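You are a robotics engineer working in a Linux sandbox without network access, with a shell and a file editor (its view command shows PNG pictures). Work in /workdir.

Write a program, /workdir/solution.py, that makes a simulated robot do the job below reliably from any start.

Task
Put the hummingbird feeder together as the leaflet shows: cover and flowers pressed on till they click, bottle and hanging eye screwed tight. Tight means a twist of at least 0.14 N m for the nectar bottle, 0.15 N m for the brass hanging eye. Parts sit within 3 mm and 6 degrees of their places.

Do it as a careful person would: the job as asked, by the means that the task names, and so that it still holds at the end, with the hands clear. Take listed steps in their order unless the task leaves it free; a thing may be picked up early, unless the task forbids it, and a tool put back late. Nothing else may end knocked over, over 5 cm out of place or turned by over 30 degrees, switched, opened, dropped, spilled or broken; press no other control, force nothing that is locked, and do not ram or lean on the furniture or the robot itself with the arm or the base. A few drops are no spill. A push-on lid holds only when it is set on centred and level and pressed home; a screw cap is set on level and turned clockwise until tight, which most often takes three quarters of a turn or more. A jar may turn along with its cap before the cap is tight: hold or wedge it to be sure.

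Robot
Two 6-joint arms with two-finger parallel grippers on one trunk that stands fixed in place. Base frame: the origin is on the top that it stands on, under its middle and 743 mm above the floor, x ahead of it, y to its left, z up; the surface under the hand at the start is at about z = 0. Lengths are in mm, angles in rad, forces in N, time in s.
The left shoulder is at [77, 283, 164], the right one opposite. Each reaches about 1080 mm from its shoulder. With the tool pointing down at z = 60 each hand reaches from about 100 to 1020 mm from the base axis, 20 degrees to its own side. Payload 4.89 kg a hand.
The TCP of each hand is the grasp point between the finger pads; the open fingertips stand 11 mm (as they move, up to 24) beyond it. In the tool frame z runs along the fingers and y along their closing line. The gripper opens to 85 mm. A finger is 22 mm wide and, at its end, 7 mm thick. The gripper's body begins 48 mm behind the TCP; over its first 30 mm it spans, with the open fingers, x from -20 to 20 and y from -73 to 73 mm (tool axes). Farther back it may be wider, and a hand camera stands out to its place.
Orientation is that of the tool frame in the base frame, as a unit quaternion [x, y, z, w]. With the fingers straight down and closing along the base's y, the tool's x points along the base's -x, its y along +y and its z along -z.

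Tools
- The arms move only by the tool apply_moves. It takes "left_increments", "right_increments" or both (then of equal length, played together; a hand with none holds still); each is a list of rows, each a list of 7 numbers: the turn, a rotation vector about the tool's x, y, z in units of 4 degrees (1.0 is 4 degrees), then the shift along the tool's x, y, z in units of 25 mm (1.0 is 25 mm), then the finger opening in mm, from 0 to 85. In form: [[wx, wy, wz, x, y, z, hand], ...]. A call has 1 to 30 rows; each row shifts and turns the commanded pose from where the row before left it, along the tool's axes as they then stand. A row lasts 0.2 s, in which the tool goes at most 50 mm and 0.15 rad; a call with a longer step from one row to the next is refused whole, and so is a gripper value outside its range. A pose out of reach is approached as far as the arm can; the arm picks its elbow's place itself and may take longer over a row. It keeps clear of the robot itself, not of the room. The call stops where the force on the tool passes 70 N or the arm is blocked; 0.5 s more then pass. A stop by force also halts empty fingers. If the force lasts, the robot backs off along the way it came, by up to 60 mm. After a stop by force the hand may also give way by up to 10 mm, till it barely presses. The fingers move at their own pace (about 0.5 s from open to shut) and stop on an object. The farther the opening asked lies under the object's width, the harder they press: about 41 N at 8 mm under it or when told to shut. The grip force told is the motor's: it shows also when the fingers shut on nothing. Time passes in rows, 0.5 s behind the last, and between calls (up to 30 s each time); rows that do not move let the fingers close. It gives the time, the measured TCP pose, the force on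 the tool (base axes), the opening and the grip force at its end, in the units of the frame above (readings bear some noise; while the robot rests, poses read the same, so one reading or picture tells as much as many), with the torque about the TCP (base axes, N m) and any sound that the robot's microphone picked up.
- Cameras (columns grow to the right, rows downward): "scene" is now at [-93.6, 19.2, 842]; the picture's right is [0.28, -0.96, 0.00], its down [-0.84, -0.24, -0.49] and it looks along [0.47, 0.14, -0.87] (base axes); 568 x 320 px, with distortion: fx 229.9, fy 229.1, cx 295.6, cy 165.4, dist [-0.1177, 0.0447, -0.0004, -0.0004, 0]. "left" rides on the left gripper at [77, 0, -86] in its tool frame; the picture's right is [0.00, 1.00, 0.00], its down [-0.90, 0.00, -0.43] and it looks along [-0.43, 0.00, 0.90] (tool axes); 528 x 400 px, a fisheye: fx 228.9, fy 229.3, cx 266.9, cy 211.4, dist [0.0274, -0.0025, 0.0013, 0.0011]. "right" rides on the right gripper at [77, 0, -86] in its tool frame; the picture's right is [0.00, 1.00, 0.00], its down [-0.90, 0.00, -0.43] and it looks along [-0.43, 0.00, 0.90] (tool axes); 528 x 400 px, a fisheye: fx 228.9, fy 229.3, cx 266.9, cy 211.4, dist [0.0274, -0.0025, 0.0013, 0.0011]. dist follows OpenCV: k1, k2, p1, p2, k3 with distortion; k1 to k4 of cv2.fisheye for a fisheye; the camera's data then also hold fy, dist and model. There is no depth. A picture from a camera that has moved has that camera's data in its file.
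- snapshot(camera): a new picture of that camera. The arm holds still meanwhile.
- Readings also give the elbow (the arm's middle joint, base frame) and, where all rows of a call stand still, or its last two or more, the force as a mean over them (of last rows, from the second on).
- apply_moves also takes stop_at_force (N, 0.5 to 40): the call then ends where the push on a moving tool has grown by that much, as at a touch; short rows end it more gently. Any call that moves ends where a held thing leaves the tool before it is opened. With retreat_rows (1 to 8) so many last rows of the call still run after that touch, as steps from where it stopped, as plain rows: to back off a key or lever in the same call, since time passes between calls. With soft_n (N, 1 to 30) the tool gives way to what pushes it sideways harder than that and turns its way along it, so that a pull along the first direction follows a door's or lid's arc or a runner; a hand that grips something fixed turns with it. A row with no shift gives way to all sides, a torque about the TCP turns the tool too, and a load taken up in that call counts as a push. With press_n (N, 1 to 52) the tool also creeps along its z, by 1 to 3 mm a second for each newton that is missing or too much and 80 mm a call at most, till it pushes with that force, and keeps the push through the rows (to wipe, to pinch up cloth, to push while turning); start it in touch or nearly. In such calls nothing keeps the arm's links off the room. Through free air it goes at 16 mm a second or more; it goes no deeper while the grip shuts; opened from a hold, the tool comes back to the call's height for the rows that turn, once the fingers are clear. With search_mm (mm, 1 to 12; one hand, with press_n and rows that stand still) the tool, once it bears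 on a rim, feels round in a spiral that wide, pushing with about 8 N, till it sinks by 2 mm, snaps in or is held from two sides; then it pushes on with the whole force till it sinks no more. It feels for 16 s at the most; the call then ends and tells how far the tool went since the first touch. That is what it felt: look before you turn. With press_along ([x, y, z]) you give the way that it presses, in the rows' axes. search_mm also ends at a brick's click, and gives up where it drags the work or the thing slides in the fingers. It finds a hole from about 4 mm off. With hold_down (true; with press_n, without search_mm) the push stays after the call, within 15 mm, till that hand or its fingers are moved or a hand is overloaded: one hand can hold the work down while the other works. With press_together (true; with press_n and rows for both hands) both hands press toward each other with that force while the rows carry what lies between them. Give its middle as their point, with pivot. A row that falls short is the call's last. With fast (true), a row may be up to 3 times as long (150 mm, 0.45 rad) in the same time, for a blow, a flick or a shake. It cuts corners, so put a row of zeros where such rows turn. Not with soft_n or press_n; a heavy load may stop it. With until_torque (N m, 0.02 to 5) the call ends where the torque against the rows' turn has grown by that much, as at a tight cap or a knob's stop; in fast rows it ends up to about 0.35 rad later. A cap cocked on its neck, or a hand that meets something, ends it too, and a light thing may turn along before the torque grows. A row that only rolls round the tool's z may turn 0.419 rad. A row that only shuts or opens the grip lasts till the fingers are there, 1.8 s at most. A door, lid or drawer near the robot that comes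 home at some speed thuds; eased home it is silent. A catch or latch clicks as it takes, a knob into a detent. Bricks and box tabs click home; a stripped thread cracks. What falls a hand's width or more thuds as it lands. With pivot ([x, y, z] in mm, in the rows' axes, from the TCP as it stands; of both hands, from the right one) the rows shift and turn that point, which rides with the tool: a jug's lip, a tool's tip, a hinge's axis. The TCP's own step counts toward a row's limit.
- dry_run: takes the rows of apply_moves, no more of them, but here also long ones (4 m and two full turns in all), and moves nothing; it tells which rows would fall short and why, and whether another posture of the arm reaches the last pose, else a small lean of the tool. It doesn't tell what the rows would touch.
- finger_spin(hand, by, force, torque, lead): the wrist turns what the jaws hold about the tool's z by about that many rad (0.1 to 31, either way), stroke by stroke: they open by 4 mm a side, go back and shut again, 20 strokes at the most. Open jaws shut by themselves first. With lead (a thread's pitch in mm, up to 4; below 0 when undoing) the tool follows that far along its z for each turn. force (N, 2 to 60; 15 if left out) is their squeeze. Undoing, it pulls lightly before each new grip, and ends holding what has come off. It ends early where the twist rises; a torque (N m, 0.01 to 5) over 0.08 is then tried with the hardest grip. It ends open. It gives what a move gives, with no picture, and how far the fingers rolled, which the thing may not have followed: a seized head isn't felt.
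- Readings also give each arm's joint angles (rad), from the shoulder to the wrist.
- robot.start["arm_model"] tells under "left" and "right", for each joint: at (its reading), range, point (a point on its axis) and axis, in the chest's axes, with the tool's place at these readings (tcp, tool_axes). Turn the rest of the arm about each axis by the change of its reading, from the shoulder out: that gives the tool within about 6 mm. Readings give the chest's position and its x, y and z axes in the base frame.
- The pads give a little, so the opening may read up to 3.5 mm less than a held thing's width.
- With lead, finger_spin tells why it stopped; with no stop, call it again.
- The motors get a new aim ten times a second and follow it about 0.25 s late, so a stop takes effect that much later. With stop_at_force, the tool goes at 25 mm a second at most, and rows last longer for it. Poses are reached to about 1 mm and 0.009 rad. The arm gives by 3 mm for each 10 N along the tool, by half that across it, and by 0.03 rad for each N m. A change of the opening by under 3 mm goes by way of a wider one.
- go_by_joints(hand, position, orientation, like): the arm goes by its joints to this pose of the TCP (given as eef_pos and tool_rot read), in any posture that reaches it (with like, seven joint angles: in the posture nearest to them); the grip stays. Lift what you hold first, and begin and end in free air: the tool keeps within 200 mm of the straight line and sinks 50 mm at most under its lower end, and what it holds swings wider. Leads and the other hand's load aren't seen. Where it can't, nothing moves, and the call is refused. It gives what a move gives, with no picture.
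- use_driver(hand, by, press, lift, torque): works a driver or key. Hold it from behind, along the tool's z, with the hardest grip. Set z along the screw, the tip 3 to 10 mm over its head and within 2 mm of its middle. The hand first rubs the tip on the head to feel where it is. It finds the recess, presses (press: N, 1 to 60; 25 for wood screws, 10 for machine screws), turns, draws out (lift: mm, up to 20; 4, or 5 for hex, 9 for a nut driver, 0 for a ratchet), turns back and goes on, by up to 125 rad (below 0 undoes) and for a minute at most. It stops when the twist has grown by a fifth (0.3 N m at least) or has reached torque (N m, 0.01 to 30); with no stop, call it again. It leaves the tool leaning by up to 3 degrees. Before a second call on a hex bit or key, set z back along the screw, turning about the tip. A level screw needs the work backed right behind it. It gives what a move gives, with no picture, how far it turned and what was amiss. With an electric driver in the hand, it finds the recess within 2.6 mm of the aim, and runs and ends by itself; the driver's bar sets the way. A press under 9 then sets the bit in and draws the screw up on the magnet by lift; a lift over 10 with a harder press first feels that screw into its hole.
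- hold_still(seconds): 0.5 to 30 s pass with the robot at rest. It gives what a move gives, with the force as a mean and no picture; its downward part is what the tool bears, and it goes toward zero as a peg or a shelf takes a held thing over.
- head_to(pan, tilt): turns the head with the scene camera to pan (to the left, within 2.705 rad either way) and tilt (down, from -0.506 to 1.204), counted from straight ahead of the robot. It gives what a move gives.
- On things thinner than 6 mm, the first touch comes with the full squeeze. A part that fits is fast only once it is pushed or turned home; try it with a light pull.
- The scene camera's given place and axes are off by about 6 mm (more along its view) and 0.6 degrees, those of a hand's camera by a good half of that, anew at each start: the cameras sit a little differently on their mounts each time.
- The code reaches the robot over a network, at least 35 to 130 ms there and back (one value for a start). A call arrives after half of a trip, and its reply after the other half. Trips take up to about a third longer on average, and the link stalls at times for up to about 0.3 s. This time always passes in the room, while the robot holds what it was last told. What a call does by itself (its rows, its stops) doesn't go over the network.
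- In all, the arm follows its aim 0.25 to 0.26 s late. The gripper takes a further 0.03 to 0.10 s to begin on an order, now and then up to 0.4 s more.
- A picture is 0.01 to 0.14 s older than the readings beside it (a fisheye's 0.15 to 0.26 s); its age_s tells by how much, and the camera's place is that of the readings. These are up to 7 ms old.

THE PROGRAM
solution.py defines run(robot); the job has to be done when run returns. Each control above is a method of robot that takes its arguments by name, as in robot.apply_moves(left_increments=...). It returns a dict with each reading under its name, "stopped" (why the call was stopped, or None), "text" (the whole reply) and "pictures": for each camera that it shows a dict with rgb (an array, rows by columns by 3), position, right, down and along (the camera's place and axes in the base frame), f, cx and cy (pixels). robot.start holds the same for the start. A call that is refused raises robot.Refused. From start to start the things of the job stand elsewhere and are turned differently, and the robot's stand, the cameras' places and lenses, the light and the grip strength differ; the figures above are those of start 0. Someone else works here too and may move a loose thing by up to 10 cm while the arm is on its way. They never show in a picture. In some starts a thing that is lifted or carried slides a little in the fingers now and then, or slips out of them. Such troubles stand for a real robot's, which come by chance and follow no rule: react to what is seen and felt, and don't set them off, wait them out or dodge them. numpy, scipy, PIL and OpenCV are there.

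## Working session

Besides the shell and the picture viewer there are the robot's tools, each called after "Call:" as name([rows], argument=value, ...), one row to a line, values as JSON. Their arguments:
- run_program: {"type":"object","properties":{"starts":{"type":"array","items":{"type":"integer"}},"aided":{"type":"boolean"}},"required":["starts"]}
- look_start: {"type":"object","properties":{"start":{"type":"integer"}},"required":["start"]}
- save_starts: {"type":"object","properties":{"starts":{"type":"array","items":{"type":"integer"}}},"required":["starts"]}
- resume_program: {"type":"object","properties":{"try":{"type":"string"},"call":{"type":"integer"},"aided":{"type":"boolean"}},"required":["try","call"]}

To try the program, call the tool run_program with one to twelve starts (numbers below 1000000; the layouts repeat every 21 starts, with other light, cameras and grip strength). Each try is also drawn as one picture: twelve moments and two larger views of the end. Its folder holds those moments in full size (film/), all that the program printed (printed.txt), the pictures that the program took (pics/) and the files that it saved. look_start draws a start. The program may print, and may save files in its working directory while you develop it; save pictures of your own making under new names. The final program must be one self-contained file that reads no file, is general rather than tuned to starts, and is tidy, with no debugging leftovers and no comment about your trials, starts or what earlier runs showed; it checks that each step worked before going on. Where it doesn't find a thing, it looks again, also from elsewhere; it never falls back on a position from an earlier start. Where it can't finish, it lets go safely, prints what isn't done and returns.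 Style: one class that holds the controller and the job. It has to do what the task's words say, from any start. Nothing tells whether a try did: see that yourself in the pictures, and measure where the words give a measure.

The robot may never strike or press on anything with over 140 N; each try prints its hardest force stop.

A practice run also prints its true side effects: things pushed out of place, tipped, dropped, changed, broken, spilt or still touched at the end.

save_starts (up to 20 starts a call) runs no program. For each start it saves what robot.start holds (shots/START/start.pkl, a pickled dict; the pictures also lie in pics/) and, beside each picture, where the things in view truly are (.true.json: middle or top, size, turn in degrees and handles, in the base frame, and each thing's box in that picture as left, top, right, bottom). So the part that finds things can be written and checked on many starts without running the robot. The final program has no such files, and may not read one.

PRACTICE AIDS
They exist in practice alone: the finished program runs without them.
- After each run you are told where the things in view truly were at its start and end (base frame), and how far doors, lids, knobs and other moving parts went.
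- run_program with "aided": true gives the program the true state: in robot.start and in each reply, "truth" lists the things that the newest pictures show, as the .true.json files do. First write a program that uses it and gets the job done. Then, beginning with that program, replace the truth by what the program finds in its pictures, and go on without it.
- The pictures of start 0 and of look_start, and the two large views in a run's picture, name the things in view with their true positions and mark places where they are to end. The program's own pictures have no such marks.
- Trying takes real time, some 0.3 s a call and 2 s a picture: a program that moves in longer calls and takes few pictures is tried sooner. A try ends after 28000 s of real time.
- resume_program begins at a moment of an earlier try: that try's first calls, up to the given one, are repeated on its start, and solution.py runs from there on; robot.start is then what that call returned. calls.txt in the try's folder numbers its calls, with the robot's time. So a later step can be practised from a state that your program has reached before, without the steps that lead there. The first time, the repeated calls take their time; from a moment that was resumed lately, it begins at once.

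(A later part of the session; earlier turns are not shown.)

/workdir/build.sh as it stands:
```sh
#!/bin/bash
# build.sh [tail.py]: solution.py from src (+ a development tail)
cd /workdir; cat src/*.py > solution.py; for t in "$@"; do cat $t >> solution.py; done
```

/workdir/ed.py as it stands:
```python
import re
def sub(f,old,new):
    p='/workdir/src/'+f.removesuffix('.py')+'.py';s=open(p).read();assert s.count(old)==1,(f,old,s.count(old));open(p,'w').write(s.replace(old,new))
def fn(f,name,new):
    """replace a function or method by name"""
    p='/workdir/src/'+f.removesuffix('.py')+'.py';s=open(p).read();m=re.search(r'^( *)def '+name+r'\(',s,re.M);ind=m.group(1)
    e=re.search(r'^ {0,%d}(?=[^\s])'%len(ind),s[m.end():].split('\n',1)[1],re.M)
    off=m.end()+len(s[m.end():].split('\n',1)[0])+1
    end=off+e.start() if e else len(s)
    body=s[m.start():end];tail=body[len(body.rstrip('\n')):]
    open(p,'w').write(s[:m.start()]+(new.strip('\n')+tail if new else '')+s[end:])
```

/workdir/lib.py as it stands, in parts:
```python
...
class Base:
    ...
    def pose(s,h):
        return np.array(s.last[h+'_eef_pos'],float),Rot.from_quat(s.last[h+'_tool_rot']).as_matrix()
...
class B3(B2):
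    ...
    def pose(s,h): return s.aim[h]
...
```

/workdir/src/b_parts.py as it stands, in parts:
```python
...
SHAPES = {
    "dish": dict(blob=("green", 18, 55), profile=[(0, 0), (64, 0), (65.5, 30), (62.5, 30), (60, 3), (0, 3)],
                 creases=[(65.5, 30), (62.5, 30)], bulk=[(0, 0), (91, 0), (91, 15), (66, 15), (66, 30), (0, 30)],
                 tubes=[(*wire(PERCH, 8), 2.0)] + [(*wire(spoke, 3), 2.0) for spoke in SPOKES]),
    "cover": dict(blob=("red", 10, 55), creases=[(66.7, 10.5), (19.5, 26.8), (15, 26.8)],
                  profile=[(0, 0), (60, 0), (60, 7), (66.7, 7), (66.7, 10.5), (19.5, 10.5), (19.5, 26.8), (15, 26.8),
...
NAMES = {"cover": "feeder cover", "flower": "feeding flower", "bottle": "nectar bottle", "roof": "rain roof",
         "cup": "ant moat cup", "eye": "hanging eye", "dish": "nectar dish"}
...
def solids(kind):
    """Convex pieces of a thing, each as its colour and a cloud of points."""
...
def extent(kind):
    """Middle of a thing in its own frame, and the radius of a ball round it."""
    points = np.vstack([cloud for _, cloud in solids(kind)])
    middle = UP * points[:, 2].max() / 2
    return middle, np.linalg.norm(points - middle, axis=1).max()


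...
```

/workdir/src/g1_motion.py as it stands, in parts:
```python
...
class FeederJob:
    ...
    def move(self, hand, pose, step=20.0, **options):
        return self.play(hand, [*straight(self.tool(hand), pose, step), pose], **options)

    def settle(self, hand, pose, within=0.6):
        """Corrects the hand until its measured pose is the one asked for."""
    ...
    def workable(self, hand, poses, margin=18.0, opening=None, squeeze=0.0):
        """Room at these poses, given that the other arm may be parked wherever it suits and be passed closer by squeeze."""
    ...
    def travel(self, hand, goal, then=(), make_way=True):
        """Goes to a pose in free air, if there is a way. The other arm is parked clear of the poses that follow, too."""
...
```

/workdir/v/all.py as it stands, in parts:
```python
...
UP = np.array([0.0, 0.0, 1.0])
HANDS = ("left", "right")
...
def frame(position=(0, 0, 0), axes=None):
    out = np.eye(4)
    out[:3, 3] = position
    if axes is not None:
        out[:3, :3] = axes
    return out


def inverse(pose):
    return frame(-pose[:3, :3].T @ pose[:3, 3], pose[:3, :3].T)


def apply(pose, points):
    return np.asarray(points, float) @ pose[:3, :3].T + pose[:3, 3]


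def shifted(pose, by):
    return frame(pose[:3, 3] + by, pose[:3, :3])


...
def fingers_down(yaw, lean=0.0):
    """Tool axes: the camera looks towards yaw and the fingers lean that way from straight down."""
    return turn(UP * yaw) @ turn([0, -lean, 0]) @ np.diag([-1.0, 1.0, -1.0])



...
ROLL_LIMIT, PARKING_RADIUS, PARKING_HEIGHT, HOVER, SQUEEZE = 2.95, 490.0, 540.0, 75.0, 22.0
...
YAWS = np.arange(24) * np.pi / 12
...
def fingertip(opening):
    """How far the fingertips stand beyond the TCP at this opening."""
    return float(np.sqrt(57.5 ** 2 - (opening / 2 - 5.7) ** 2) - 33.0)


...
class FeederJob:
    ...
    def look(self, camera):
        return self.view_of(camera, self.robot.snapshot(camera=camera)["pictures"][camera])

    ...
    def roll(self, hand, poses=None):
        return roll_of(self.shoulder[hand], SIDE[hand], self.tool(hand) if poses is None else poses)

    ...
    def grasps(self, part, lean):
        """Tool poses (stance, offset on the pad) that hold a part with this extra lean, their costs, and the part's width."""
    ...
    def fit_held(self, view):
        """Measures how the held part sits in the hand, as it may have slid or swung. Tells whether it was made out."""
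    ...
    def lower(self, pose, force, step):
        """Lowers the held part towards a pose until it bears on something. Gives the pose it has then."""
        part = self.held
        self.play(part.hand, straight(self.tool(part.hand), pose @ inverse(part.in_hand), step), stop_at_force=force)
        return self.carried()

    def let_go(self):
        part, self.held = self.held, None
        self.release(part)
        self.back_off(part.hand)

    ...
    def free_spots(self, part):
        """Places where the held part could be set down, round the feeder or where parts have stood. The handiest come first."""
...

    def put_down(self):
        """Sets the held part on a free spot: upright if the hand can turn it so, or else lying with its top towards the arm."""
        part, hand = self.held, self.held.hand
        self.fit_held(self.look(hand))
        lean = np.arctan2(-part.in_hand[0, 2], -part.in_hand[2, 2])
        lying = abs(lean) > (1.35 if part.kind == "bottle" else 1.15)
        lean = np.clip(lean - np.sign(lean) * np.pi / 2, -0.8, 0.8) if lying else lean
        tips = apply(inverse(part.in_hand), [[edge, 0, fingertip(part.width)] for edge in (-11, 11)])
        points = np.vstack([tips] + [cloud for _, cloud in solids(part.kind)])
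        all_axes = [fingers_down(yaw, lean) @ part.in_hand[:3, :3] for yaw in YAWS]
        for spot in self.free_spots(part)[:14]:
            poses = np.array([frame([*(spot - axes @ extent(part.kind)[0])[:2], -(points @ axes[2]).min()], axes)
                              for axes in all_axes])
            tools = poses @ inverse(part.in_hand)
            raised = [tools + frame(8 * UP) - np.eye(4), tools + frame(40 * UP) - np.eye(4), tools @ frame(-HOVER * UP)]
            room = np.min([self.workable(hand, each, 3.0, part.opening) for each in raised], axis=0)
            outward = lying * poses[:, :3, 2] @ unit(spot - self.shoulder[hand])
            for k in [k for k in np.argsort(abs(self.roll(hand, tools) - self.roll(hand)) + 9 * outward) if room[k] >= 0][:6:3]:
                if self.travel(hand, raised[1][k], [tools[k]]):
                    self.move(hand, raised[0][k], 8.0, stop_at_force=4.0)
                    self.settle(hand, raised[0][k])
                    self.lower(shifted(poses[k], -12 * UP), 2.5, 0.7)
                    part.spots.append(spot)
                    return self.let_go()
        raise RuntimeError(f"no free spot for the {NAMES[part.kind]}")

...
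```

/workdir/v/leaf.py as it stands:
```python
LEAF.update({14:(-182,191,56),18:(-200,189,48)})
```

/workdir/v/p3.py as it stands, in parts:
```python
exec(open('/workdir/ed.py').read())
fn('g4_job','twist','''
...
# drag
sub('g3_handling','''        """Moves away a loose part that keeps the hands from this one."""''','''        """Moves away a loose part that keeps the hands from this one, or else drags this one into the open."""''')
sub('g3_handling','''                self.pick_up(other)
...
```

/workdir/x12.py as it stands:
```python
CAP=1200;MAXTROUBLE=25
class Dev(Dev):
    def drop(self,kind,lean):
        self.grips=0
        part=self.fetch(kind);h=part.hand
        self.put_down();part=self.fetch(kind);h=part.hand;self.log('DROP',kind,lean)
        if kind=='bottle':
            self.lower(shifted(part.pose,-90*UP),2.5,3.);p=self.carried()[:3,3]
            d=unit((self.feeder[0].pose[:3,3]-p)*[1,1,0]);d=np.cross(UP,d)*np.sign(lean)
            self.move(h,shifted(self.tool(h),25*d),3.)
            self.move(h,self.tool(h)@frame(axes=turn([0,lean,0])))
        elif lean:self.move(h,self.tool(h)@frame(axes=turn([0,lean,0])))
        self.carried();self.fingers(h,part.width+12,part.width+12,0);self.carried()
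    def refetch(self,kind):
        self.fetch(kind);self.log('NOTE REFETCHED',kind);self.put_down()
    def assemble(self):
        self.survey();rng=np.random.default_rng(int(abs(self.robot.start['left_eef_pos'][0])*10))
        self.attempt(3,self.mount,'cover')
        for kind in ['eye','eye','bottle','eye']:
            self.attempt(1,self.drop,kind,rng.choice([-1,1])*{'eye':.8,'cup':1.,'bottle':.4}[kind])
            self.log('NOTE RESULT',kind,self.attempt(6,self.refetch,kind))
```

```bash
cd /workdir && cat > /tmp/p4.py <<'E'
exec(open('/workdir/ed.py').read())
fn('g3_handling','put_down','''
    def put_on(self, spot, lean, for_standing_up=False):
        """Sets the held part down on a spot with this lean of the fingers, if there is room. Tells whether it did."""
        part, hand = self.held, self.held.hand
        tips = apply(inverse(part.in_hand), [[edge, 0, fingertip(part.width)] for edge in (-11, 11)])
        points = np.vstack([tips] + [cloud for _, cloud in solids(part.kind)])
        poses = np.array([frame([*(spot - axes @ extent(part.kind)[0])[:2], -(points @ axes[2]).min()], axes)
                          for axes in (fingers_down(yaw, lean) @ part.in_hand[:3, :3] for yaw in YAWS)])
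        tools = poses @ inverse(part.in_hand)
        near, above = shifted(tools, 8 * UP), shifted(tools, 40 * UP)
        room = np.min([self.workable(hand, each, 3.0, part.opening) for each in (near, above, tools @ frame(-HOVER * UP))], 0)
        if for_standing_up:
            steep = np.array([self.grasps(SimpleNamespace(kind=part.kind, pose=pose), 0.0)[0][0, 0] for pose in poses])
            room = np.minimum(room, np.max([self.workable(each, shifted(steep, 6 * UP), 3.0, 42.0) for each in HANDS], 0))
        for k in [k for k in np.argsort(abs(self.roll(hand, tools) - self.roll(hand))) if room[k] >= 0][:6:3]:
            if self.travel(hand, above[k], [tools[k]]):
                self.move(hand, near[k], 8.0, stop_at_force=4.0)
                self.settle(hand, near[k])
                self.lower(shifted(poses[k], -12 * UP), 2.5, 0.7)
                part.spots.append(spot)
                self.let_go()
                return True
        return False

    def put_down(self):
        """Sets the held part on a free spot: upright if the hand can turn it so, or else lying, ready to be stood up."""
        part = self.held
        self.fit_held(self.look(part.hand))
        lean, spots = np.arctan2(-part.in_hand[0, 2], -part.in_hand[2, 2]), self.free_spots(part)[:20]
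        manners = [(lean, False)] if abs(lean) < (1.35 if part.kind == "bottle" else 1.15) else []
        if abs(lean) > 0.6 and "tipped" in SHAPES[part.kind]:
            manners += [(np.clip(lean - np.sign(lean) * np.pi / 2, -0.8, 0.8), choosy) for choosy in (True, False)]
        if not any(self.put_on(spot, *manner) for manner in manners or [(np.sign(lean), False)] for spot in spots):
            raise RuntimeError(f"no free spot for the {NAMES[part.kind]}")
''')
sub('a_head','''def shifted(pose, by):
    return frame(pose[:3, 3] + by, pose[:3, :3])
''','''def shifted(poses, by):
    return frame(by) @ poses
''')
E
python3 /tmp/p4.py; grep -n "np.eye(4)" src/*; grep -n "shifted(" src/* | grep -v "UP)" | cut -c1-170
```

```text
src/a_head.py:44:    out = np.eye(4)
src/c_camera.py:28:    fan = project(view, np.stack([np.sin(angles), 0 * angles, np.cos(angles)], -1), np.eye(4))
src/d_arm.py:58:    poses = np.tile(np.eye(4), (len(roll), 1, 1))
src/g1_motion.py:13:        self.correction = dict.fromkeys(HANDS + ("scene",), np.eye(4))
src/g3_handling.py:267:        room = np.minimum(self.workable(hand, poses, 0.0), self.workable(hand, poses + frame(-9 * UP) - np.eye(4), -15.0))
src/g4_job.py:26:            lookouts = (tools + frame(rise * UP) - np.eye(4)) @ frame([-aside, 0, 0])
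src/a_head.py:59:def shifted(poses, by):
src/g2_seeing.py:142:                thing.pose = shifted(pose, jump)
src/g3_handling.py:286:        ends = np.array([shifted(pose, pull) for pull in pulls])
src/g3_handling.py:291:            self.move(hand, shifted(self.tool(hand), pull), 3.0, stop_at_force=10.0)
src/g3_handling.py:292:            part.pose = shifted(part.pose, pull)
src/g4_job.py:69:            rim = self.tap(part, shifted(seat, [4, 0, start - home]), 10)[2, 3]
src/g4_job.py:74:            pose = self.tap(part, shifted(seat, [*spots[np.argmax(catches @ belief)], start - home]), start - rim + sink + 2.5)
```

```bash
cd /workdir && cat > /tmp/p5.py <<'E'
exec(open('/workdir/ed.py').read())
sub('g3_handling','poses + frame(-9 * UP) - np.eye(4)','shifted(poses, -9 * UP)')
sub('g4_job','(tools + frame(rise * UP) - np.eye(4)) @','shifted(tools, rise * UP) @')
E
python3 /tmp/p5.py; export OMP_NUM_THREADS=1; LIE=eye python3 fake.py 0 2 3 6 8 10 14 2>&1 | sed 's/coR.*~lie/~lie/' | cut -c1-350;  LIE=bottle python3 fake.py  6  2>&1 | sed 's/coR.*~lie/~lie/'| cut -c1-350; LIE=cup python3 fake.py  0 2 3  2>&1 | sed 's/coR.*~lie/~lie/'| cut -c1-350; python3 fake.py 4 7 1
```

```text
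0 t731 cpu32 ~lie(440,293) eyL18 >(394,275) eyL41 >(341,297) eyL52 h10 >(300,320) eyR
2 t731 cpu23 ~lie(433,308) eyL18 >(397,353) eyL41 >(340,361) eyL52 h10 >(367,554) eyL
3 t835 cpu34 ~lie(389,253) eyR30 >(311,263) eyL41 >(395,259) eyL41 >(411,211) eyL41 >(395,259) eyL41 >(199,228) [the hanging eye does not stay upright] eyL52 h10 >(174,188) eyR
6 t657 cpu17 ~lie(188,170) eyR41 h7 >(151,167) eyR
8 t701 cpu38 ~lie(191,302) eyR5 >(230,233) eyR41 h7 >(162,198) eyR
10 t677 cpu13 ~lie(386,347) eyR30 >(474,44) eyR52 h10 >(525,74) eyR
14 t693 cpu13 ~lie(207,-89) eyR18 >(357,-48) eyR52 h10 >(409,-35) eyR
6 t685 cpu11 ~lie(253,32) boR11 >(499,-173) boR45 h0 >(520,-46) boR roL11 cuR11 eyR
0 t678 cpu21 ~lie(131,184) cuR56 h0 >(87,157) cuR eyR
2 t680 cpu11 ~lie(284,386) cuL45 h0 >(359,372) cuR eyR
3 t653 cpu10 ~lie(241,365) cuL45 h0 >(220,223) cuR eyR
4 t755 cpu17 coR flR34 h0 >(107,166) flR flR43 >(441,-25) flR44 h-0 >(423,35) flR flL flR23 h-0 >(451,-22) flR boR roR11 cuR eyR
7 t731 cpu22 coR flR flL32 h3 >(437,4) flR flR25 h0 >(497,25) flR flR cuR23 h0 >(93,192) boR roL cuR eyL
1 t649 cpu13 coR flR flR44 h1 >(403,139) flR flR flR boR roL cuR11 eyL
```

```bash
cd /workdir && sed -i 's/^CAP=1200;MAXTROUBLE=25/CAP=1150;MAXTROUBLE=14/' x12.py && sed -i "s/for kind in \['eye','eye','bottle','eye'\]/for kind in ['eye','bottle','eye']/" x12.py && ./build.sh x2.py x12.py && rm -f log.txt
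```

```text
(no output)
```

Call:
run_program(starts=[0,2,3,6,8,10,12,14], aided=true)

```text
start 0: the program ran to its end; ended at 895 s after 397 calls; force stops 0; side effects: none; picture: runs/045_start0/film.png
truly, at the start (base frame, mm): nectar dish middle [300.0, 100.0, 15.0], turned -178.0 degrees; copper rain roof middle [276.0, 480.0, 18.0], turned -10.0 degrees; ant moat cup middle [151.0, 200.0, 14.0], turned -59.0 degrees; feeder cover middle [296.0, 287.0, 14.0], turned -81.0 degrees; feeding flower middle [166.0, 84.0, 10.0], turned 171.0 degrees; feeding flower middle [379.0, -200.0, 10.0], turned -152.0 degrees; feeding flower middle [211.0, -217.0, 10.0], turned 135.0 degrees; feeding flower middle [172.0, 0.0, 10.0], turned 2.0 degrees; nectar bottle middle [524.0, -2.0, 96.0], turned 149.0 degrees; brass hanging eye middle [452.0, 306.0, 23.0], turned 78.0 degrees; leaflet middle [613.0, 370.0, 133.0], turned -98.0 degrees; drying block middle [305.0, -115.0, 10.0], turned -90.0 degrees
truly, at the end (base frame, mm): nectar dish middle [301.0, 99.0, 15.0], turned -178.0 degrees; copper rain roof middle [276.0, 480.0, 18.0], turned -10.0 degrees; ant moat cup middle [151.0, 200.0, 14.0], turned -59.0 degrees; feeder cover middle [301.0, 99.0, 37.0], turned -87.0 degrees; feeding flower middle [166.0, 84.0, 10.0], turned 171.0 degrees; feeding flower middle [379.0, -200.0, 10.0], turned -152.0 degrees; feeding flower middle [211.0, -217.0, 10.0], turned 135.0 degrees; feeding flower middle [172.0, 0.0, 10.0], turned 2.0 degrees; nectar bottle middle [410.0, 288.0, 96.0], turned 178.0 degrees; brass hanging eye middle [507.0, -13.0, 23.0], turned -105.0 degrees
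Trying again: the hanging eye slipped out of the fingers
Trying again: the hanging eye is no longer where it was
Trying again: the hanging eye is no longer where it was
Trying again: the hanging eye slipped out of the fingers
Trying again: the nectar bottle slipped out of the fingers
Trying again: the hanging eye slipped out of the fingers
The feeder is put together.

start 2: the program ran to its end; ended at 1061 s after 472 calls; force stops 0; side effects: none; picture: runs/045_start2/film.png
truly, at the start (base frame, mm): nectar dish middle [359.0, 152.0, 15.0], turned -81.0 degrees; copper rain roof middle [367.0, 554.0, 18.0], turned -164.0 degrees; ant moat cup middle [190.0, 421.0, 14.0], turned -55.0 degrees; feeder cover middle [305.0, 340.0, 14.0], turned -90.0 degrees; feeding flower middle [200.0, 157.0, 10.0], turned -130.0 degrees; feeding flower middle [402.0, -126.0, 10.0], turned 47.0 degrees; feeding flower middle [195.0, -129.0, 10.0], turned 12.0 degrees; feeding flower middle [267.0, -180.0, 10.0], turned -69.0 degrees; nectar bottle middle [497.0, -6.0, 96.0], turned -38.0 degrees; brass hanging eye middle [444.0, 291.0, 23.0], turned 80.0 degrees; drying block middle [305.0, -65.0, 10.0], turned -90.0 degrees; leaflet middle [629.0, 366.0, 133.0], turned -105.0 degrees
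truly, at the end (base frame, mm): nectar dish middle [359.0, 153.0, 15.0], turned -81.0 degrees; copper rain roof middle [367.0, 554.0, 18.0], turned -164.0 degrees; ant moat cup middle [190.0, 421.0, 14.0], turned -55.0 degrees; feeder cover middle [359.0, 154.0, 37.0], turned -81.0 degrees; feeding flower middle [200.0, 157.0, 10.0], turned -130.0 degrees; feeding flower middle [439.0, -123.0, 9.0], turned 33.0 degrees; feeding flower middle [195.0, -129.0, 10.0], turned 12.0 degrees; feeding flower middle [267.0, -180.0, 10.0], turned -69.0 degrees; nectar bottle middle [563.0, 18.0, 96.0], turned -94.0 degrees; brass hanging eye middle [408.0, -119.0, 8.0], turned -21.0 degrees
Trying again: the hanging eye slipped out of the fingers
Trying again: the nectar bottle slipped out of the fingers
Trying again: the nectar bottle had to be searched for
Trying again: the nectar bottle does not show clearly
Trying again: the hanging eye slipped out of the fingers
Trying again: the hanging eye slipped out of the fingers
Trying again: the hanging eye slipped out of the fingers
Trying again: the hanging eye slipped out of the fingers
Trying again: the hanging eye is no longer where it was
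Trying again: the hanging eye is no longer where it was
Trying again: the hanging eye is no longer where it was
The feeder is put together.

start 3: the program ran to its end; ended at 1150 s after 532 calls; force stops 0; side effects: hb hanger is still touched; picture: runs/045_start3/film.png
truly, at the start (base frame, mm): nectar dish middle [330.0, 32.0, 15.0], turned 3.0 degrees; copper rain roof middle [299.0, 527.0, 18.0], turned -56.0 degrees; ant moat cup middle [247.0, 348.0, 14.0], turned -88.0 degrees; feeder cover middle [136.0, 231.0, 14.0], turned -84.0 degrees; feeding flower middle [372.0, 163.0, 10.0], turned 178.0 degrees; feeding flower middle [176.0, 45.0, 10.0], turned 141.0 degrees; feeding flower middle [152.0, 106.0, 10.0], turned -40.0 degrees; feeding flower middle [148.0, -35.0, 10.0], turned -62.0 degrees; nectar bottle middle [221.0, -193.0, 96.0], turned 52.0 degrees; brass hanging eye middle [389.0, 242.0, 23.0], turned -149.0 degrees; leaflet middle [611.0, 308.0, 133.0], turned -97.0 degrees; drying block middle [308.0, -186.0, 10.0], turned -113.0 degrees
truly, at the end (base frame, mm): nectar dish middle [330.0, 31.0, 15.0], turned 3.0 degrees; copper rain roof middle [299.0, 527.0, 18.0], turned -56.0 degrees; ant moat cup middle [247.0, 348.0, 14.0], turned -88.0 degrees; feeder cover middle [330.0, 31.0, 37.0], turned -82.0 degrees; feeding flower middle [372.0, 163.0, 10.0], turned 178.0 degrees; feeding flower middle [176.0, 45.0, 10.0], turned 141.0 degrees; feeding flower middle [152.0, 106.0, 10.0], turned -40.0 degrees; feeding flower middle [148.0, -35.0, 10.0], turned -62.0 degrees; nectar bottle middle [487.0, -127.0, 96.0], turned 69.0 degrees; brass hanging eye middle [330.0, 250.0, 40.0], turned -66.0 degrees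; leaflet middle [611.0, 308.0, 133.0], turned -97.0 degrees; drying block middle [308.0, -186.0, 10.0], turned -113.0 degrees
Trying again: the hanging eye slipped out of the fingers
Trying again: the hanging eye slipped out of the fingers
Trying again: the nectar bottle slipped out of the fingers
Trying again: the nectar bottle had to be searched for
Trying again: the hanging eye slipped out of the fingers
Trying again: the hanging eye slipped out of the fingers
Trying again: the hanging eye slipped out of the fingers
Trying again: the fingers did not shut on the hanging eye
Trying again: the hanging eye slipped out of the fingers
capped

start 6: the program ran to its end; ended at 875 s after 346 calls; force stops 0; side effects: none; picture: runs/045_start6/film.png
truly, at the start (base frame, mm): nectar dish middle [364.0, 110.0, 15.0], turned -78.0 degrees; copper rain roof middle [206.0, 526.0, 18.0], turned 104.0 degrees; ant moat cup middle [274.0, 286.0, 14.0], turned -104.0 degrees; feeder cover middle [437.0, 369.0, 14.0], turned -166.0 degrees; feeding flower middle [209.0, 241.0, 10.0], turned -107.0 degrees; feeding flower middle [202.0, -103.0, 10.0], turned 71.0 degrees; feeding flower middle [419.0, -78.0, 10.0], turned 133.0 degrees; feeding flower middle [399.0, -138.0, 10.0], turned 84.0 degrees; nectar bottle middle [156.0, 108.0, 96.0], turned -128.0 degrees; brass hanging eye middle [191.0, 183.0, 23.0], turned -167.0 degrees; drying block middle [305.0, -115.0, 10.0], turned -90.0 degrees; leaflet middle [669.0, 291.0, 133.0], turned -81.0 degrees
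truly, at the end (base frame, mm): nectar dish middle [364.0, 110.0, 15.0], turned -78.0 degrees; copper rain roof middle [206.0, 526.0, 18.0], turned 104.0 degrees; ant moat cup middle [277.0, 290.0, 14.0], turned -103.0 degrees; feeder cover middle [364.0, 110.0, 37.0], turned -168.0 degrees; feeding flower middle [302.0, 200.0, 10.0], turned 106.0 degrees; feeding flower middle [202.0, -103.0, 10.0], turned 71.0 degrees; feeding flower middle [419.0, -78.0, 10.0], turned 133.0 degrees; feeding flower middle [399.0, -138.0, 10.0], turned 84.0 degrees; nectar bottle middle [151.0, 54.0, 96.0], turned -106.0 degrees; brass hanging eye middle [520.0, -44.0, 23.0], turned 0.0 degrees
Trying again: the hanging eye slipped out of the fingers
Trying again: the nectar bottle slipped out of the fingers
Trying again: the nectar bottle had to be searched for
Trying again: the nectar bottle had to be searched for
Trying again: the hanging eye slipped out of the fingers
The feeder is put together.

start 8: the program ran to its end; ended at 818 s after 358 calls; force stops 0; side effects: none; picture: runs/045_start8/film.png
truly, at the start (base frame, mm): nectar dish middle [318.0, 42.0, 15.0], turned -85.0 degrees; copper rain roof middle [285.0, 527.0, 18.0], turned 143.0 degrees; ant moat cup middle [104.0, 223.0, 14.0], turned -161.0 degrees; feeder cover middle [387.0, 240.0, 14.0], turned -158.0 degrees; feeding flower middle [162.0, -204.0, 10.0], turned -109.0 degrees; feeding flower middle [164.0, -50.0, 10.0], turned -133.0 degrees; feeding flower middle [175.0, -127.0, 10.0], turned 43.0 degrees; feeding flower middle [388.0, -133.0, 10.0], turned -156.0 degrees; nectar bottle middle [420.0, -218.0, 96.0], turned 71.0 degrees; brass hanging eye middle [211.0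, 280.0, 23.0], turned -90.0 degrees; leaflet middle [634.0, 316.0, 133.0], turned -86.0 degrees; drying block middle [305.0, -165.0, 10.0], turned -90.0 degrees
truly, at the end (base frame, mm): nectar dish middle [318.0, 41.0, 15.0], turned -85.0 degrees; copper rain roof middle [285.0, 527.0, 18.0], turned 143.0 degrees; ant moat cup middle [104.0, 223.0, 14.0], turned -161.0 degrees; feeder cover middle [318.0, 42.0, 37.0], turned -175.0 degrees; feeding flower middle [162.0, -204.0, 10.0], turned -109.0 degrees; feeding flower middle [164.0, -50.0, 10.0], turned -133.0 degrees; feeding flower middle [175.0, -127.0, 10.0], turned 43.0 degrees; feeding flower middle [388.0, -133.0, 10.0], turned -156.0 degrees; nectar bottle middle [374.0, 254.0, 96.0], turned 86.0 degrees; brass hanging eye middle [533.0, -20.0, 23.0], turned 105.0 degrees
Trying again: the hanging eye slipped out of the fingers
Trying again: the hanging eye is no longer where it was
Trying again: the nectar bottle slipped out of the fingers
Trying again: the hanging eye slipped out of the fingers
The feeder is put together.

start 10: the program ran to its end; ended at 739 s after 331 calls; force stops 0; side effects: hb bottle is still touched; picture: runs/045_start10/film.png
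truly, at the start (base frame, mm): nectar dish middle [334.0, 184.0, 15.0], turned -88.0 degrees; copper rain roof middle [342.0, 637.0, 18.0], turned -108.0 degrees; ant moat cup middle [93.0, 264.0, 14.0], turned 38.0 degrees; feeder cover middle [244.0, 430.0, 14.0], turned -172.0 degrees; feeding flower middle [195.0, 95.0, 10.0], turned 39.0 degrees; feeding flower middle [203.0, 28.0, 10.0], turned -101.0 degrees; feeding flower middle [452.0, 48.0, 10.0], turned -74.0 degrees; feeding flower middle [200.0, -57.0, 10.0], turned -150.0 degrees; nectar bottle middle [363.0, -217.0, 96.0], turned 151.0 degrees; brass hanging eye middle [387.0, 339.0, 23.0], turned -180.0 degrees; leaflet middle [603.0, 437.0, 133.0], turned -89.0 degrees; drying block middle [333.0, -104.0, 10.0], turned -101.0 degrees
truly, at the end (base frame, mm): nectar dish middle [335.0, 184.0, 15.0], turned -88.0 degrees; copper rain roof middle [342.0, 637.0, 18.0], turned -108.0 degrees; ant moat cup middle [93.0, 264.0, 14.0], turned 38.0 degrees; feeder cover middle [335.0, 184.0, 37.0], turned -177.0 degrees; feeding flower middle [195.0, 95.0, 10.0], turned 39.0 degrees; feeding flower middle [203.0, 28.0, 10.0], turned -101.0 degrees; feeding flower middle [452.0, 48.0, 10.0], turned -74.0 degrees; feeding flower middle [200.0, -57.0, 10.0], turned -150.0 degrees; nectar bottle middle [278.0, 397.0, 96.0], turned 147.0 degrees; brass hanging eye middle [525.0, 75.0, 23.0], turned 15.0 degrees
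Trying again: the hanging eye slipped out of the fingers
Trying again: the nectar bottle slipped out of the fingers
Trying again: the hanging eye slipped out of the fingers
The feeder is put together.

start 12: the program ran to its end; ended at 873 s after 359 calls; force stops 0; side effects: none; picture: runs/045_start12/film.png
truly, at the start (base frame, mm): nectar dish middle [225.0, 140.0, 15.0], turned -6.0 degrees; copper rain roof middle [259.0, 588.0, 18.0], turned 156.0 degrees; ant moat cup middle [431.0, 563.0, 14.0], turned 116.0 degrees; feeder cover middle [301.0, 333.0, 14.0], turned -103.0 degrees; feeding flower middle [204.0, -31.0, 10.0], turned 92.0 degrees; feeding flower middle [293.0, -192.0, 10.0], turned -113.0 degrees; feeding flower middle [425.0, -60.0, 10.0], turned -158.0 degrees; feeding flower middle [204.0, -93.0, 10.0], turned 168.0 degrees; nectar bottle middle [373.0, 87.0, 96.0], turned -164.0 degrees; brass hanging eye middle [509.0, 181.0, 23.0], turned 84.0 degrees; leaflet middle [642.0, 438.0, 133.0], turned -84.0 degrees; drying block middle [305.0, -65.0, 10.0], turned -90.0 degrees
truly, at the end (base frame, mm): nectar dish middle [225.0, 141.0, 15.0], turned -6.0 degrees; copper rain roof middle [259.0, 588.0, 18.0], turned 156.0 degrees; ant moat cup middle [431.0, 563.0, 14.0], turned 116.0 degrees; feeder cover middle [225.0, 141.0, 37.0], turned -96.0 degrees; feeding flower middle [204.0, -31.0, 10.0], turned 92.0 degrees; feeding flower middle [293.0, -192.0, 10.0], turned -113.0 degrees; feeding flower middle [425.0, -60.0, 10.0], turned -158.0 degrees; feeding flower middle [204.0, -93.0, 10.0], turned 168.0 degrees; nectar bottle middle [440.0, 83.0, 96.0], turned -166.0 degrees; brass hanging eye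 middle [380.0, 296.0, 23.0], turned 45.0 degrees
Trying again: the hanging eye slipped out of the fingers
Trying again: the hanging eye is no longer where it was
Trying again: the hanging eye is no longer where it was
Trying again: the nectar bottle slipped out of the fingers
Trying again: the nectar bottle had to be searched for
Trying again: the hanging eye slipped out of the fingers
The feeder is put together.

start 14: the program ran to its end; ended at 751 s after 345 calls; force stops 0; side effects: none; picture: runs/045_start14/film.png
truly, at the start (base frame, mm): nectar dish middle [253.0, 121.0, 15.0], turned 44.0 degrees; copper rain roof middle [-108.0, -119.0, 18.0], turned -65.0 degrees; ant moat cup middle [96.0, -238.0, 14.0], turned 167.0 degrees; feeder cover middle [153.0, -80.0, 14.0], turned -43.0 degrees; feeding flower middle [321.0, 361.0, 10.0], turned -142.0 degrees; feeding flower middle [493.0, 334.0, 10.0], turned -127.0 degrees; feeding flower middle [182.0, 250.0, 10.0], turned -121.0 degrees; feeding flower middle [332.0, 4.0, 10.0], turned 106.0 degrees; nectar bottle middle [463.0, 81.0, 96.0], turned 166.0 degrees; brass hanging eye middle [117.0, 21.0, 23.0], turned 53.0 degrees; drying block middle [396.0, 262.0, 10.0], turned 45.0 degrees
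truly, at the end (base frame, mm): nectar dish middle [253.0, 121.0, 15.0], turned 44.0 degrees; copper rain roof middle [-108.0, -119.0, 18.0], turned -65.0 degrees; ant moat cup middle [96.0, -238.0, 14.0], turned 167.0 degrees; feeder cover middle [253.0, 121.0, 37.0], turned -46.0 degrees; feeding flower middle [321.0, 361.0, 10.0], turned -142.0 degrees; feeding flower middle [493.0, 334.0, 10.0], turned -127.0 degrees; feeding flower middle [182.0, 250.0, 10.0], turned -121.0 degrees; feeding flower middle [332.0, 4.0, 10.0], turned 106.0 degrees; nectar bottle middle [512.0, 91.0, 96.0], turned 169.0 degrees; brass hanging eye middle [411.0, -33.0, 23.0], turned -60.0 degrees
Trying again: the hanging eye slipped out of the fingers
Trying again: the nectar bottle slipped out of the fingers
Trying again: the hanging eye slipped out of the fingers
The feeder is put together.
```

```bash
cd /workdir; f(){ grep -v "  low\|  tw\| feeder " runs/045_start$1/log.txt | sed -E 's/ r[0-9]+ c[0-9]+//' | cut -c1-135; }; f 10 | tail -8; echo; f 2 | tail -48 ; echo; f 3 | grep -v " rec " | tail -32
```

```text
699s p60 PUT eye (512.4 136.3 11.5) tilt0
704s p61  rec eye 1 True (512.6 140.6 -0.0) tilt0 moved4.3 err(-0.4 -0.4 -0.7) t0 dyaw2
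707s p62  rec eye 2 True (512.2 140.6 -0.0) tilt0 moved0.3 err(-0.8 -0.4 -0.7) t0 dyaw1
716s p62 GRIP eye right w5.8 lean0 roll-0.5 (0.3 0.0 12.6)
718s p62 NOTE REFETCHED eye
718s p63  held eye shift (-0.2 -0.0 -0.1) deg (-0.0 0.0 -0.1) err(-0.7 0.0 -0.1) t0 dyaw-0
733s p63 PUT eye (524.2 74.8 0.2) tilt0
733s p63 NOTE RESULT eye True

768s p88  rec eye 3 True (237.3 309.4 13.6) tilt105 moved0.7 err(0.6 0.4 -0.1) t105 dyaw2
777s p88 GRIP eye right w21.7 lean52 roll-2.2 (-7.3 0.0 18.8)
780s p89  held eye shift (-4.1 -0.0 4.9) deg (-0.0 0.0 0.1) err(0.2 1.8 -5.8) t105 dyaw1
799s p89 PUT eye (468.6 -36.8 13.5) tilt0
802s p90  rec eye 1 True (467.2 -43.0 0.0) tilt0 moved6.3 err(0.2 0.0 -0.7) t0 dyaw2
806s p91  rec eye 2 True (467.1 -43.3 0.0) tilt0 moved0.4 err(0.1 -0.3 -0.7) t0 dyaw4
813s p91 GRIP eye right w6.1 lean0 roll-0.7 (0.0 0.0 12.7)
Trying again: the hanging eye slipped out of the fingers
822s p92  rec eye 1 True (471.3 -18.4 13.6) tilt105 moved25.8 err(0.8 -0.6 -0.1) t104 dyaw-2
827s p93  rec eye 2 True (471.4 -18.6 13.6) tilt105 moved0.2 err(0.5 -0.6 -0.1) t104 dyaw-1
832s p94  rec eye 3 True (471.7 -18.8 13.6) tilt105 moved0.4 err(0.4 -0.7 -0.1) t104 dyaw0
841s p94 GRIP eye right w21.8 lean5 roll0.7 (-0.4 0.0 19.4)
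843s p95  held eye shift (-0.9 0.0 1.4) deg (-0.0 0.0 0.0) err(0.6 1.3 -1.4) t104 dyaw1
861s p95 PUT eye (467.8 -65.0 10.1) tilt90
865s p96  rec eye 1 True (468.4 -62.9 13.6) tilt105 moved2.2 err(0.5 -0.3 -0.1) t105 dyaw1
868s p97  rec eye 2 True (468.0 -62.7 13.6) tilt105 moved0.4 err(-0.3 -0.1 -0.1) t105 dyaw2
875s p98  rec eye 3 True (466.8 -62.9 13.6) tilt105 moved1.3 err(-0.6 -0.3 -0.1) t105 dyaw-1
886s p98 GRIP eye right w22.3 lean52 roll0.5 (-0.3 0.0 21.1)
888s p99  held eye shift (-3.7 -0.0 4.8) deg (-0.0 -0.0 0.0) err(-0.2 -1.8 -5.9) t105 dyaw1
912s p99 PUT eye (489.6 24.1 6.3) tilt0
915s p100  rec eye 1 True (489.8 21.1 -0.0) tilt0 moved3.1 err(-0.2 -0.9 -0.7) t0 dyaw4
919s p101  rec eye 2 True (489.7 21.7 -0.0) tilt0 moved0.7 err(-0.3 -0.3 -0.7) t0 dyaw4
928s p101 GRIP eye right w5.9 lean11 roll-0.6 (0.6 0.0 14.8)
930s p102  held eye shift (0.1 0.1 0.1) deg (-0.0 0.0 -0.0) err(0.2 -0.4 0.0) t0 dyaw0
943s p102 PUT eye (416.5 -57.9 0.2) tilt0
946s p103  rec eye 1 True (416.7 -57.5 -0.0) tilt0 moved0.4 err(0.7 0.5 -0.7) t0 dyaw3
949s p104  rec eye 2 True (416.4 -57.7 -0.0) tilt0 moved0.3 err(0.4 0.3 -0.7) t0 dyaw3
959s p104 GRIP eye right w6.2 lean0 roll-0.5 (-0.7 0.0 13.2)
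Trying again: the hanging eye slipped out of the fingers
969s p105  rec eye 1 True (408.4 -72.7 13.6) tilt105 moved16.6 err(0.1 -0.3 -0.1) t104 dyaw1
973s p106  rec eye 2 True (407.3 -72.2 13.6) tilt105 moved1.2 err(-0.3 -0.0 -0.1) t104 dyaw3
978s p107  rec eye 3 True (407.2 -72.1 13.6) tilt105 moved0.1 err(-0.3 -0.0 -0.1) t104 dyaw3
988s p107 GRIP eye right w21.8 lean52 roll1.1 (7.0 0.0 19.2)
Trying again: the hanging eye slipped out of the fingers
1000s p108  rec eye 1 False (396.4 -114.9 0.0) tilt0 moved0.0 err(-11.6 4.1 14.3) t101 dyaw21
1003s p109  rec eye 1 True (438.7 -124.0 -0.0) tilt0 moved43.2 err(30.7 -5.0 14.3) t101 dyaw19
1005s p110  rec eye 2 True (417.1 -98.3 13.6) tilt105 moved33.5 err(2.3 0.2 -0.1) t101 dyaw3
1010s p111  rec eye 3 False (417.1 -98.3 13.6) tilt105 moved0.0 err(2.3 0.2 -0.1) t101 dyaw3
Trying again: the hanging eye is no longer where it was
1020s p112  rec eye 1 True (416.2 -97.0 13.6) tilt105 moved1.6 err(3.5 1.0 -0.1) t101 dyaw8
1024s p113  rec eye 2 True (416.1 -96.9 13.6) tilt105 moved0.1 err(2.6 1.2 -0.1) t101 dyaw6
1029s p114  rec eye 3 False (416.1 -96.9 13.6) tilt105 moved0.0 err(2.6 1.2 -0.1) t101 dyaw6
Trying again: the hanging eye is no longer where it was
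1046s p115  rec eye 1 True (418.9 -97.4 13.6) tilt105 moved2.8 err(0.9 2.4 -0.1) t101 dyaw-6
1050s p116  rec eye 2 True (417.5 -98.4 13.6) tilt105 moved1.6 err(0.6 1.0 -0.1) t101 dyaw-3
1054s p117  rec eye 3 False (417.5 -98.4 13.6) tilt105 moved0.0 err(0.6 1.0 -0.1) t101 dyaw-3
Trying again: the hanging eye is no longer where it was
1054s p117 NOTE RESULT eye False

670s p68  held eye shift (-0.0 -0.0 0.1) deg (-0.0 0.0 -0.1) err(1.1 -0.1 0.1) t0 dyaw0
686s p68 PUT eye (542.7 -25.2 0.0) tilt0
699s p70 GRIP eye right w6.1 lean0 roll-0.5 (0.2 0.0 12.9)
701s p70 DROP eye -0.8
Trying again: the hanging eye slipped out of the fingers
733s p73 GRIP eye right w21.7 lean7 roll-0.4 (-0.4 0.0 18.6)
736s p73 STOP stopped in row 8 (right hand): the held thing left the tool; the commanded pose is now the measured one
Trying again: the hanging eye slipped out of the fingers
760s p76 GRIP eye right w21.6 lean18 roll-0.4 (0.5 0.0 19.1)
762s p77  held eye shift (0.2 0.1 1.9) deg (0.0 0.0 0.1) err(1.9 0.3 -1.3) t104 dyaw-5
780s p77 PUT eye (572.9 -48.2 8.4) tilt90
809s p81 GRIP eye right w21.6 lean41 roll2.3 (0.6 0.0 20.2)
811s p82  held eye shift (-2.0 0.1 2.8) deg (0.0 0.0 -0.1) err(0.9 -0.3 -3.5) t104 dyaw2
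832s p82 PUT eye (501.6 -81.3 7.9) tilt90
857s p85 GRIP eye right w21.3 lean41 roll-1.8 (-0.0 0.0 19.6)
860s p85 STOP stopped in row 8 (right hand): the held thing left the tool; the commanded pose is now the measured one
Trying again: the hanging eye slipped out of the fingers
Trying again: the fingers did not shut on the hanging eye
924s p91 GRIP eye right w21.5 lean41 roll0.7 (0.1 0.0 19.5)
Trying again: the hanging eye slipped out of the fingers
953s p94 GRIP eye right w21.8 lean30 roll0.8 (-0.5 0.0 18.9)
955s p95  held eye shift (-0.5 0.1 -0.1) deg (0.0 -0.0 -0.0) err(-0.7 0.0 -0.0) t104 dyaw-3
973s p95 PUT eye (494.9 36.4 11.2) tilt90
1000s p98 GRIP eye right w21.6 lean41 roll-0.5 (0.4 0.0 19.7)
1002s p99  held eye shift (-2.0 -0.0 2.4) deg (0.0 -0.0 0.1) err(0.4 0.4 -3.4) t104 dyaw-1
1036s p99 PUT eye (199.0 209.2 8.8) tilt90
1066s p102 GRIP eye right w21.6 lean41 roll-0.3 (0.3 0.0 19.2)
1068s p103  held eye shift (-0.7 0.2 -0.9) deg (0.0 0.0 -0.1) err(0.1 0.7 0.1) t104 dyaw-2
1083s p103 PUT eye (267.6 194.2 11.4) tilt90
1111s p107 CAL left (2.0 -0.5 0.8) (-3.5 0.0 -1.9) err(0.5 0.3 0.0) t0 dyaw3
1138s p110 GRIP eye left w20.3 lean52 roll0.4 (-3.7 0.0 19.6)
1140s p111  held eye shift (0.3 -0.1 1.4) deg (-0.0 0.0 0.1) err(-0.3 0.2 -2.4) t101 dyaw-4
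```

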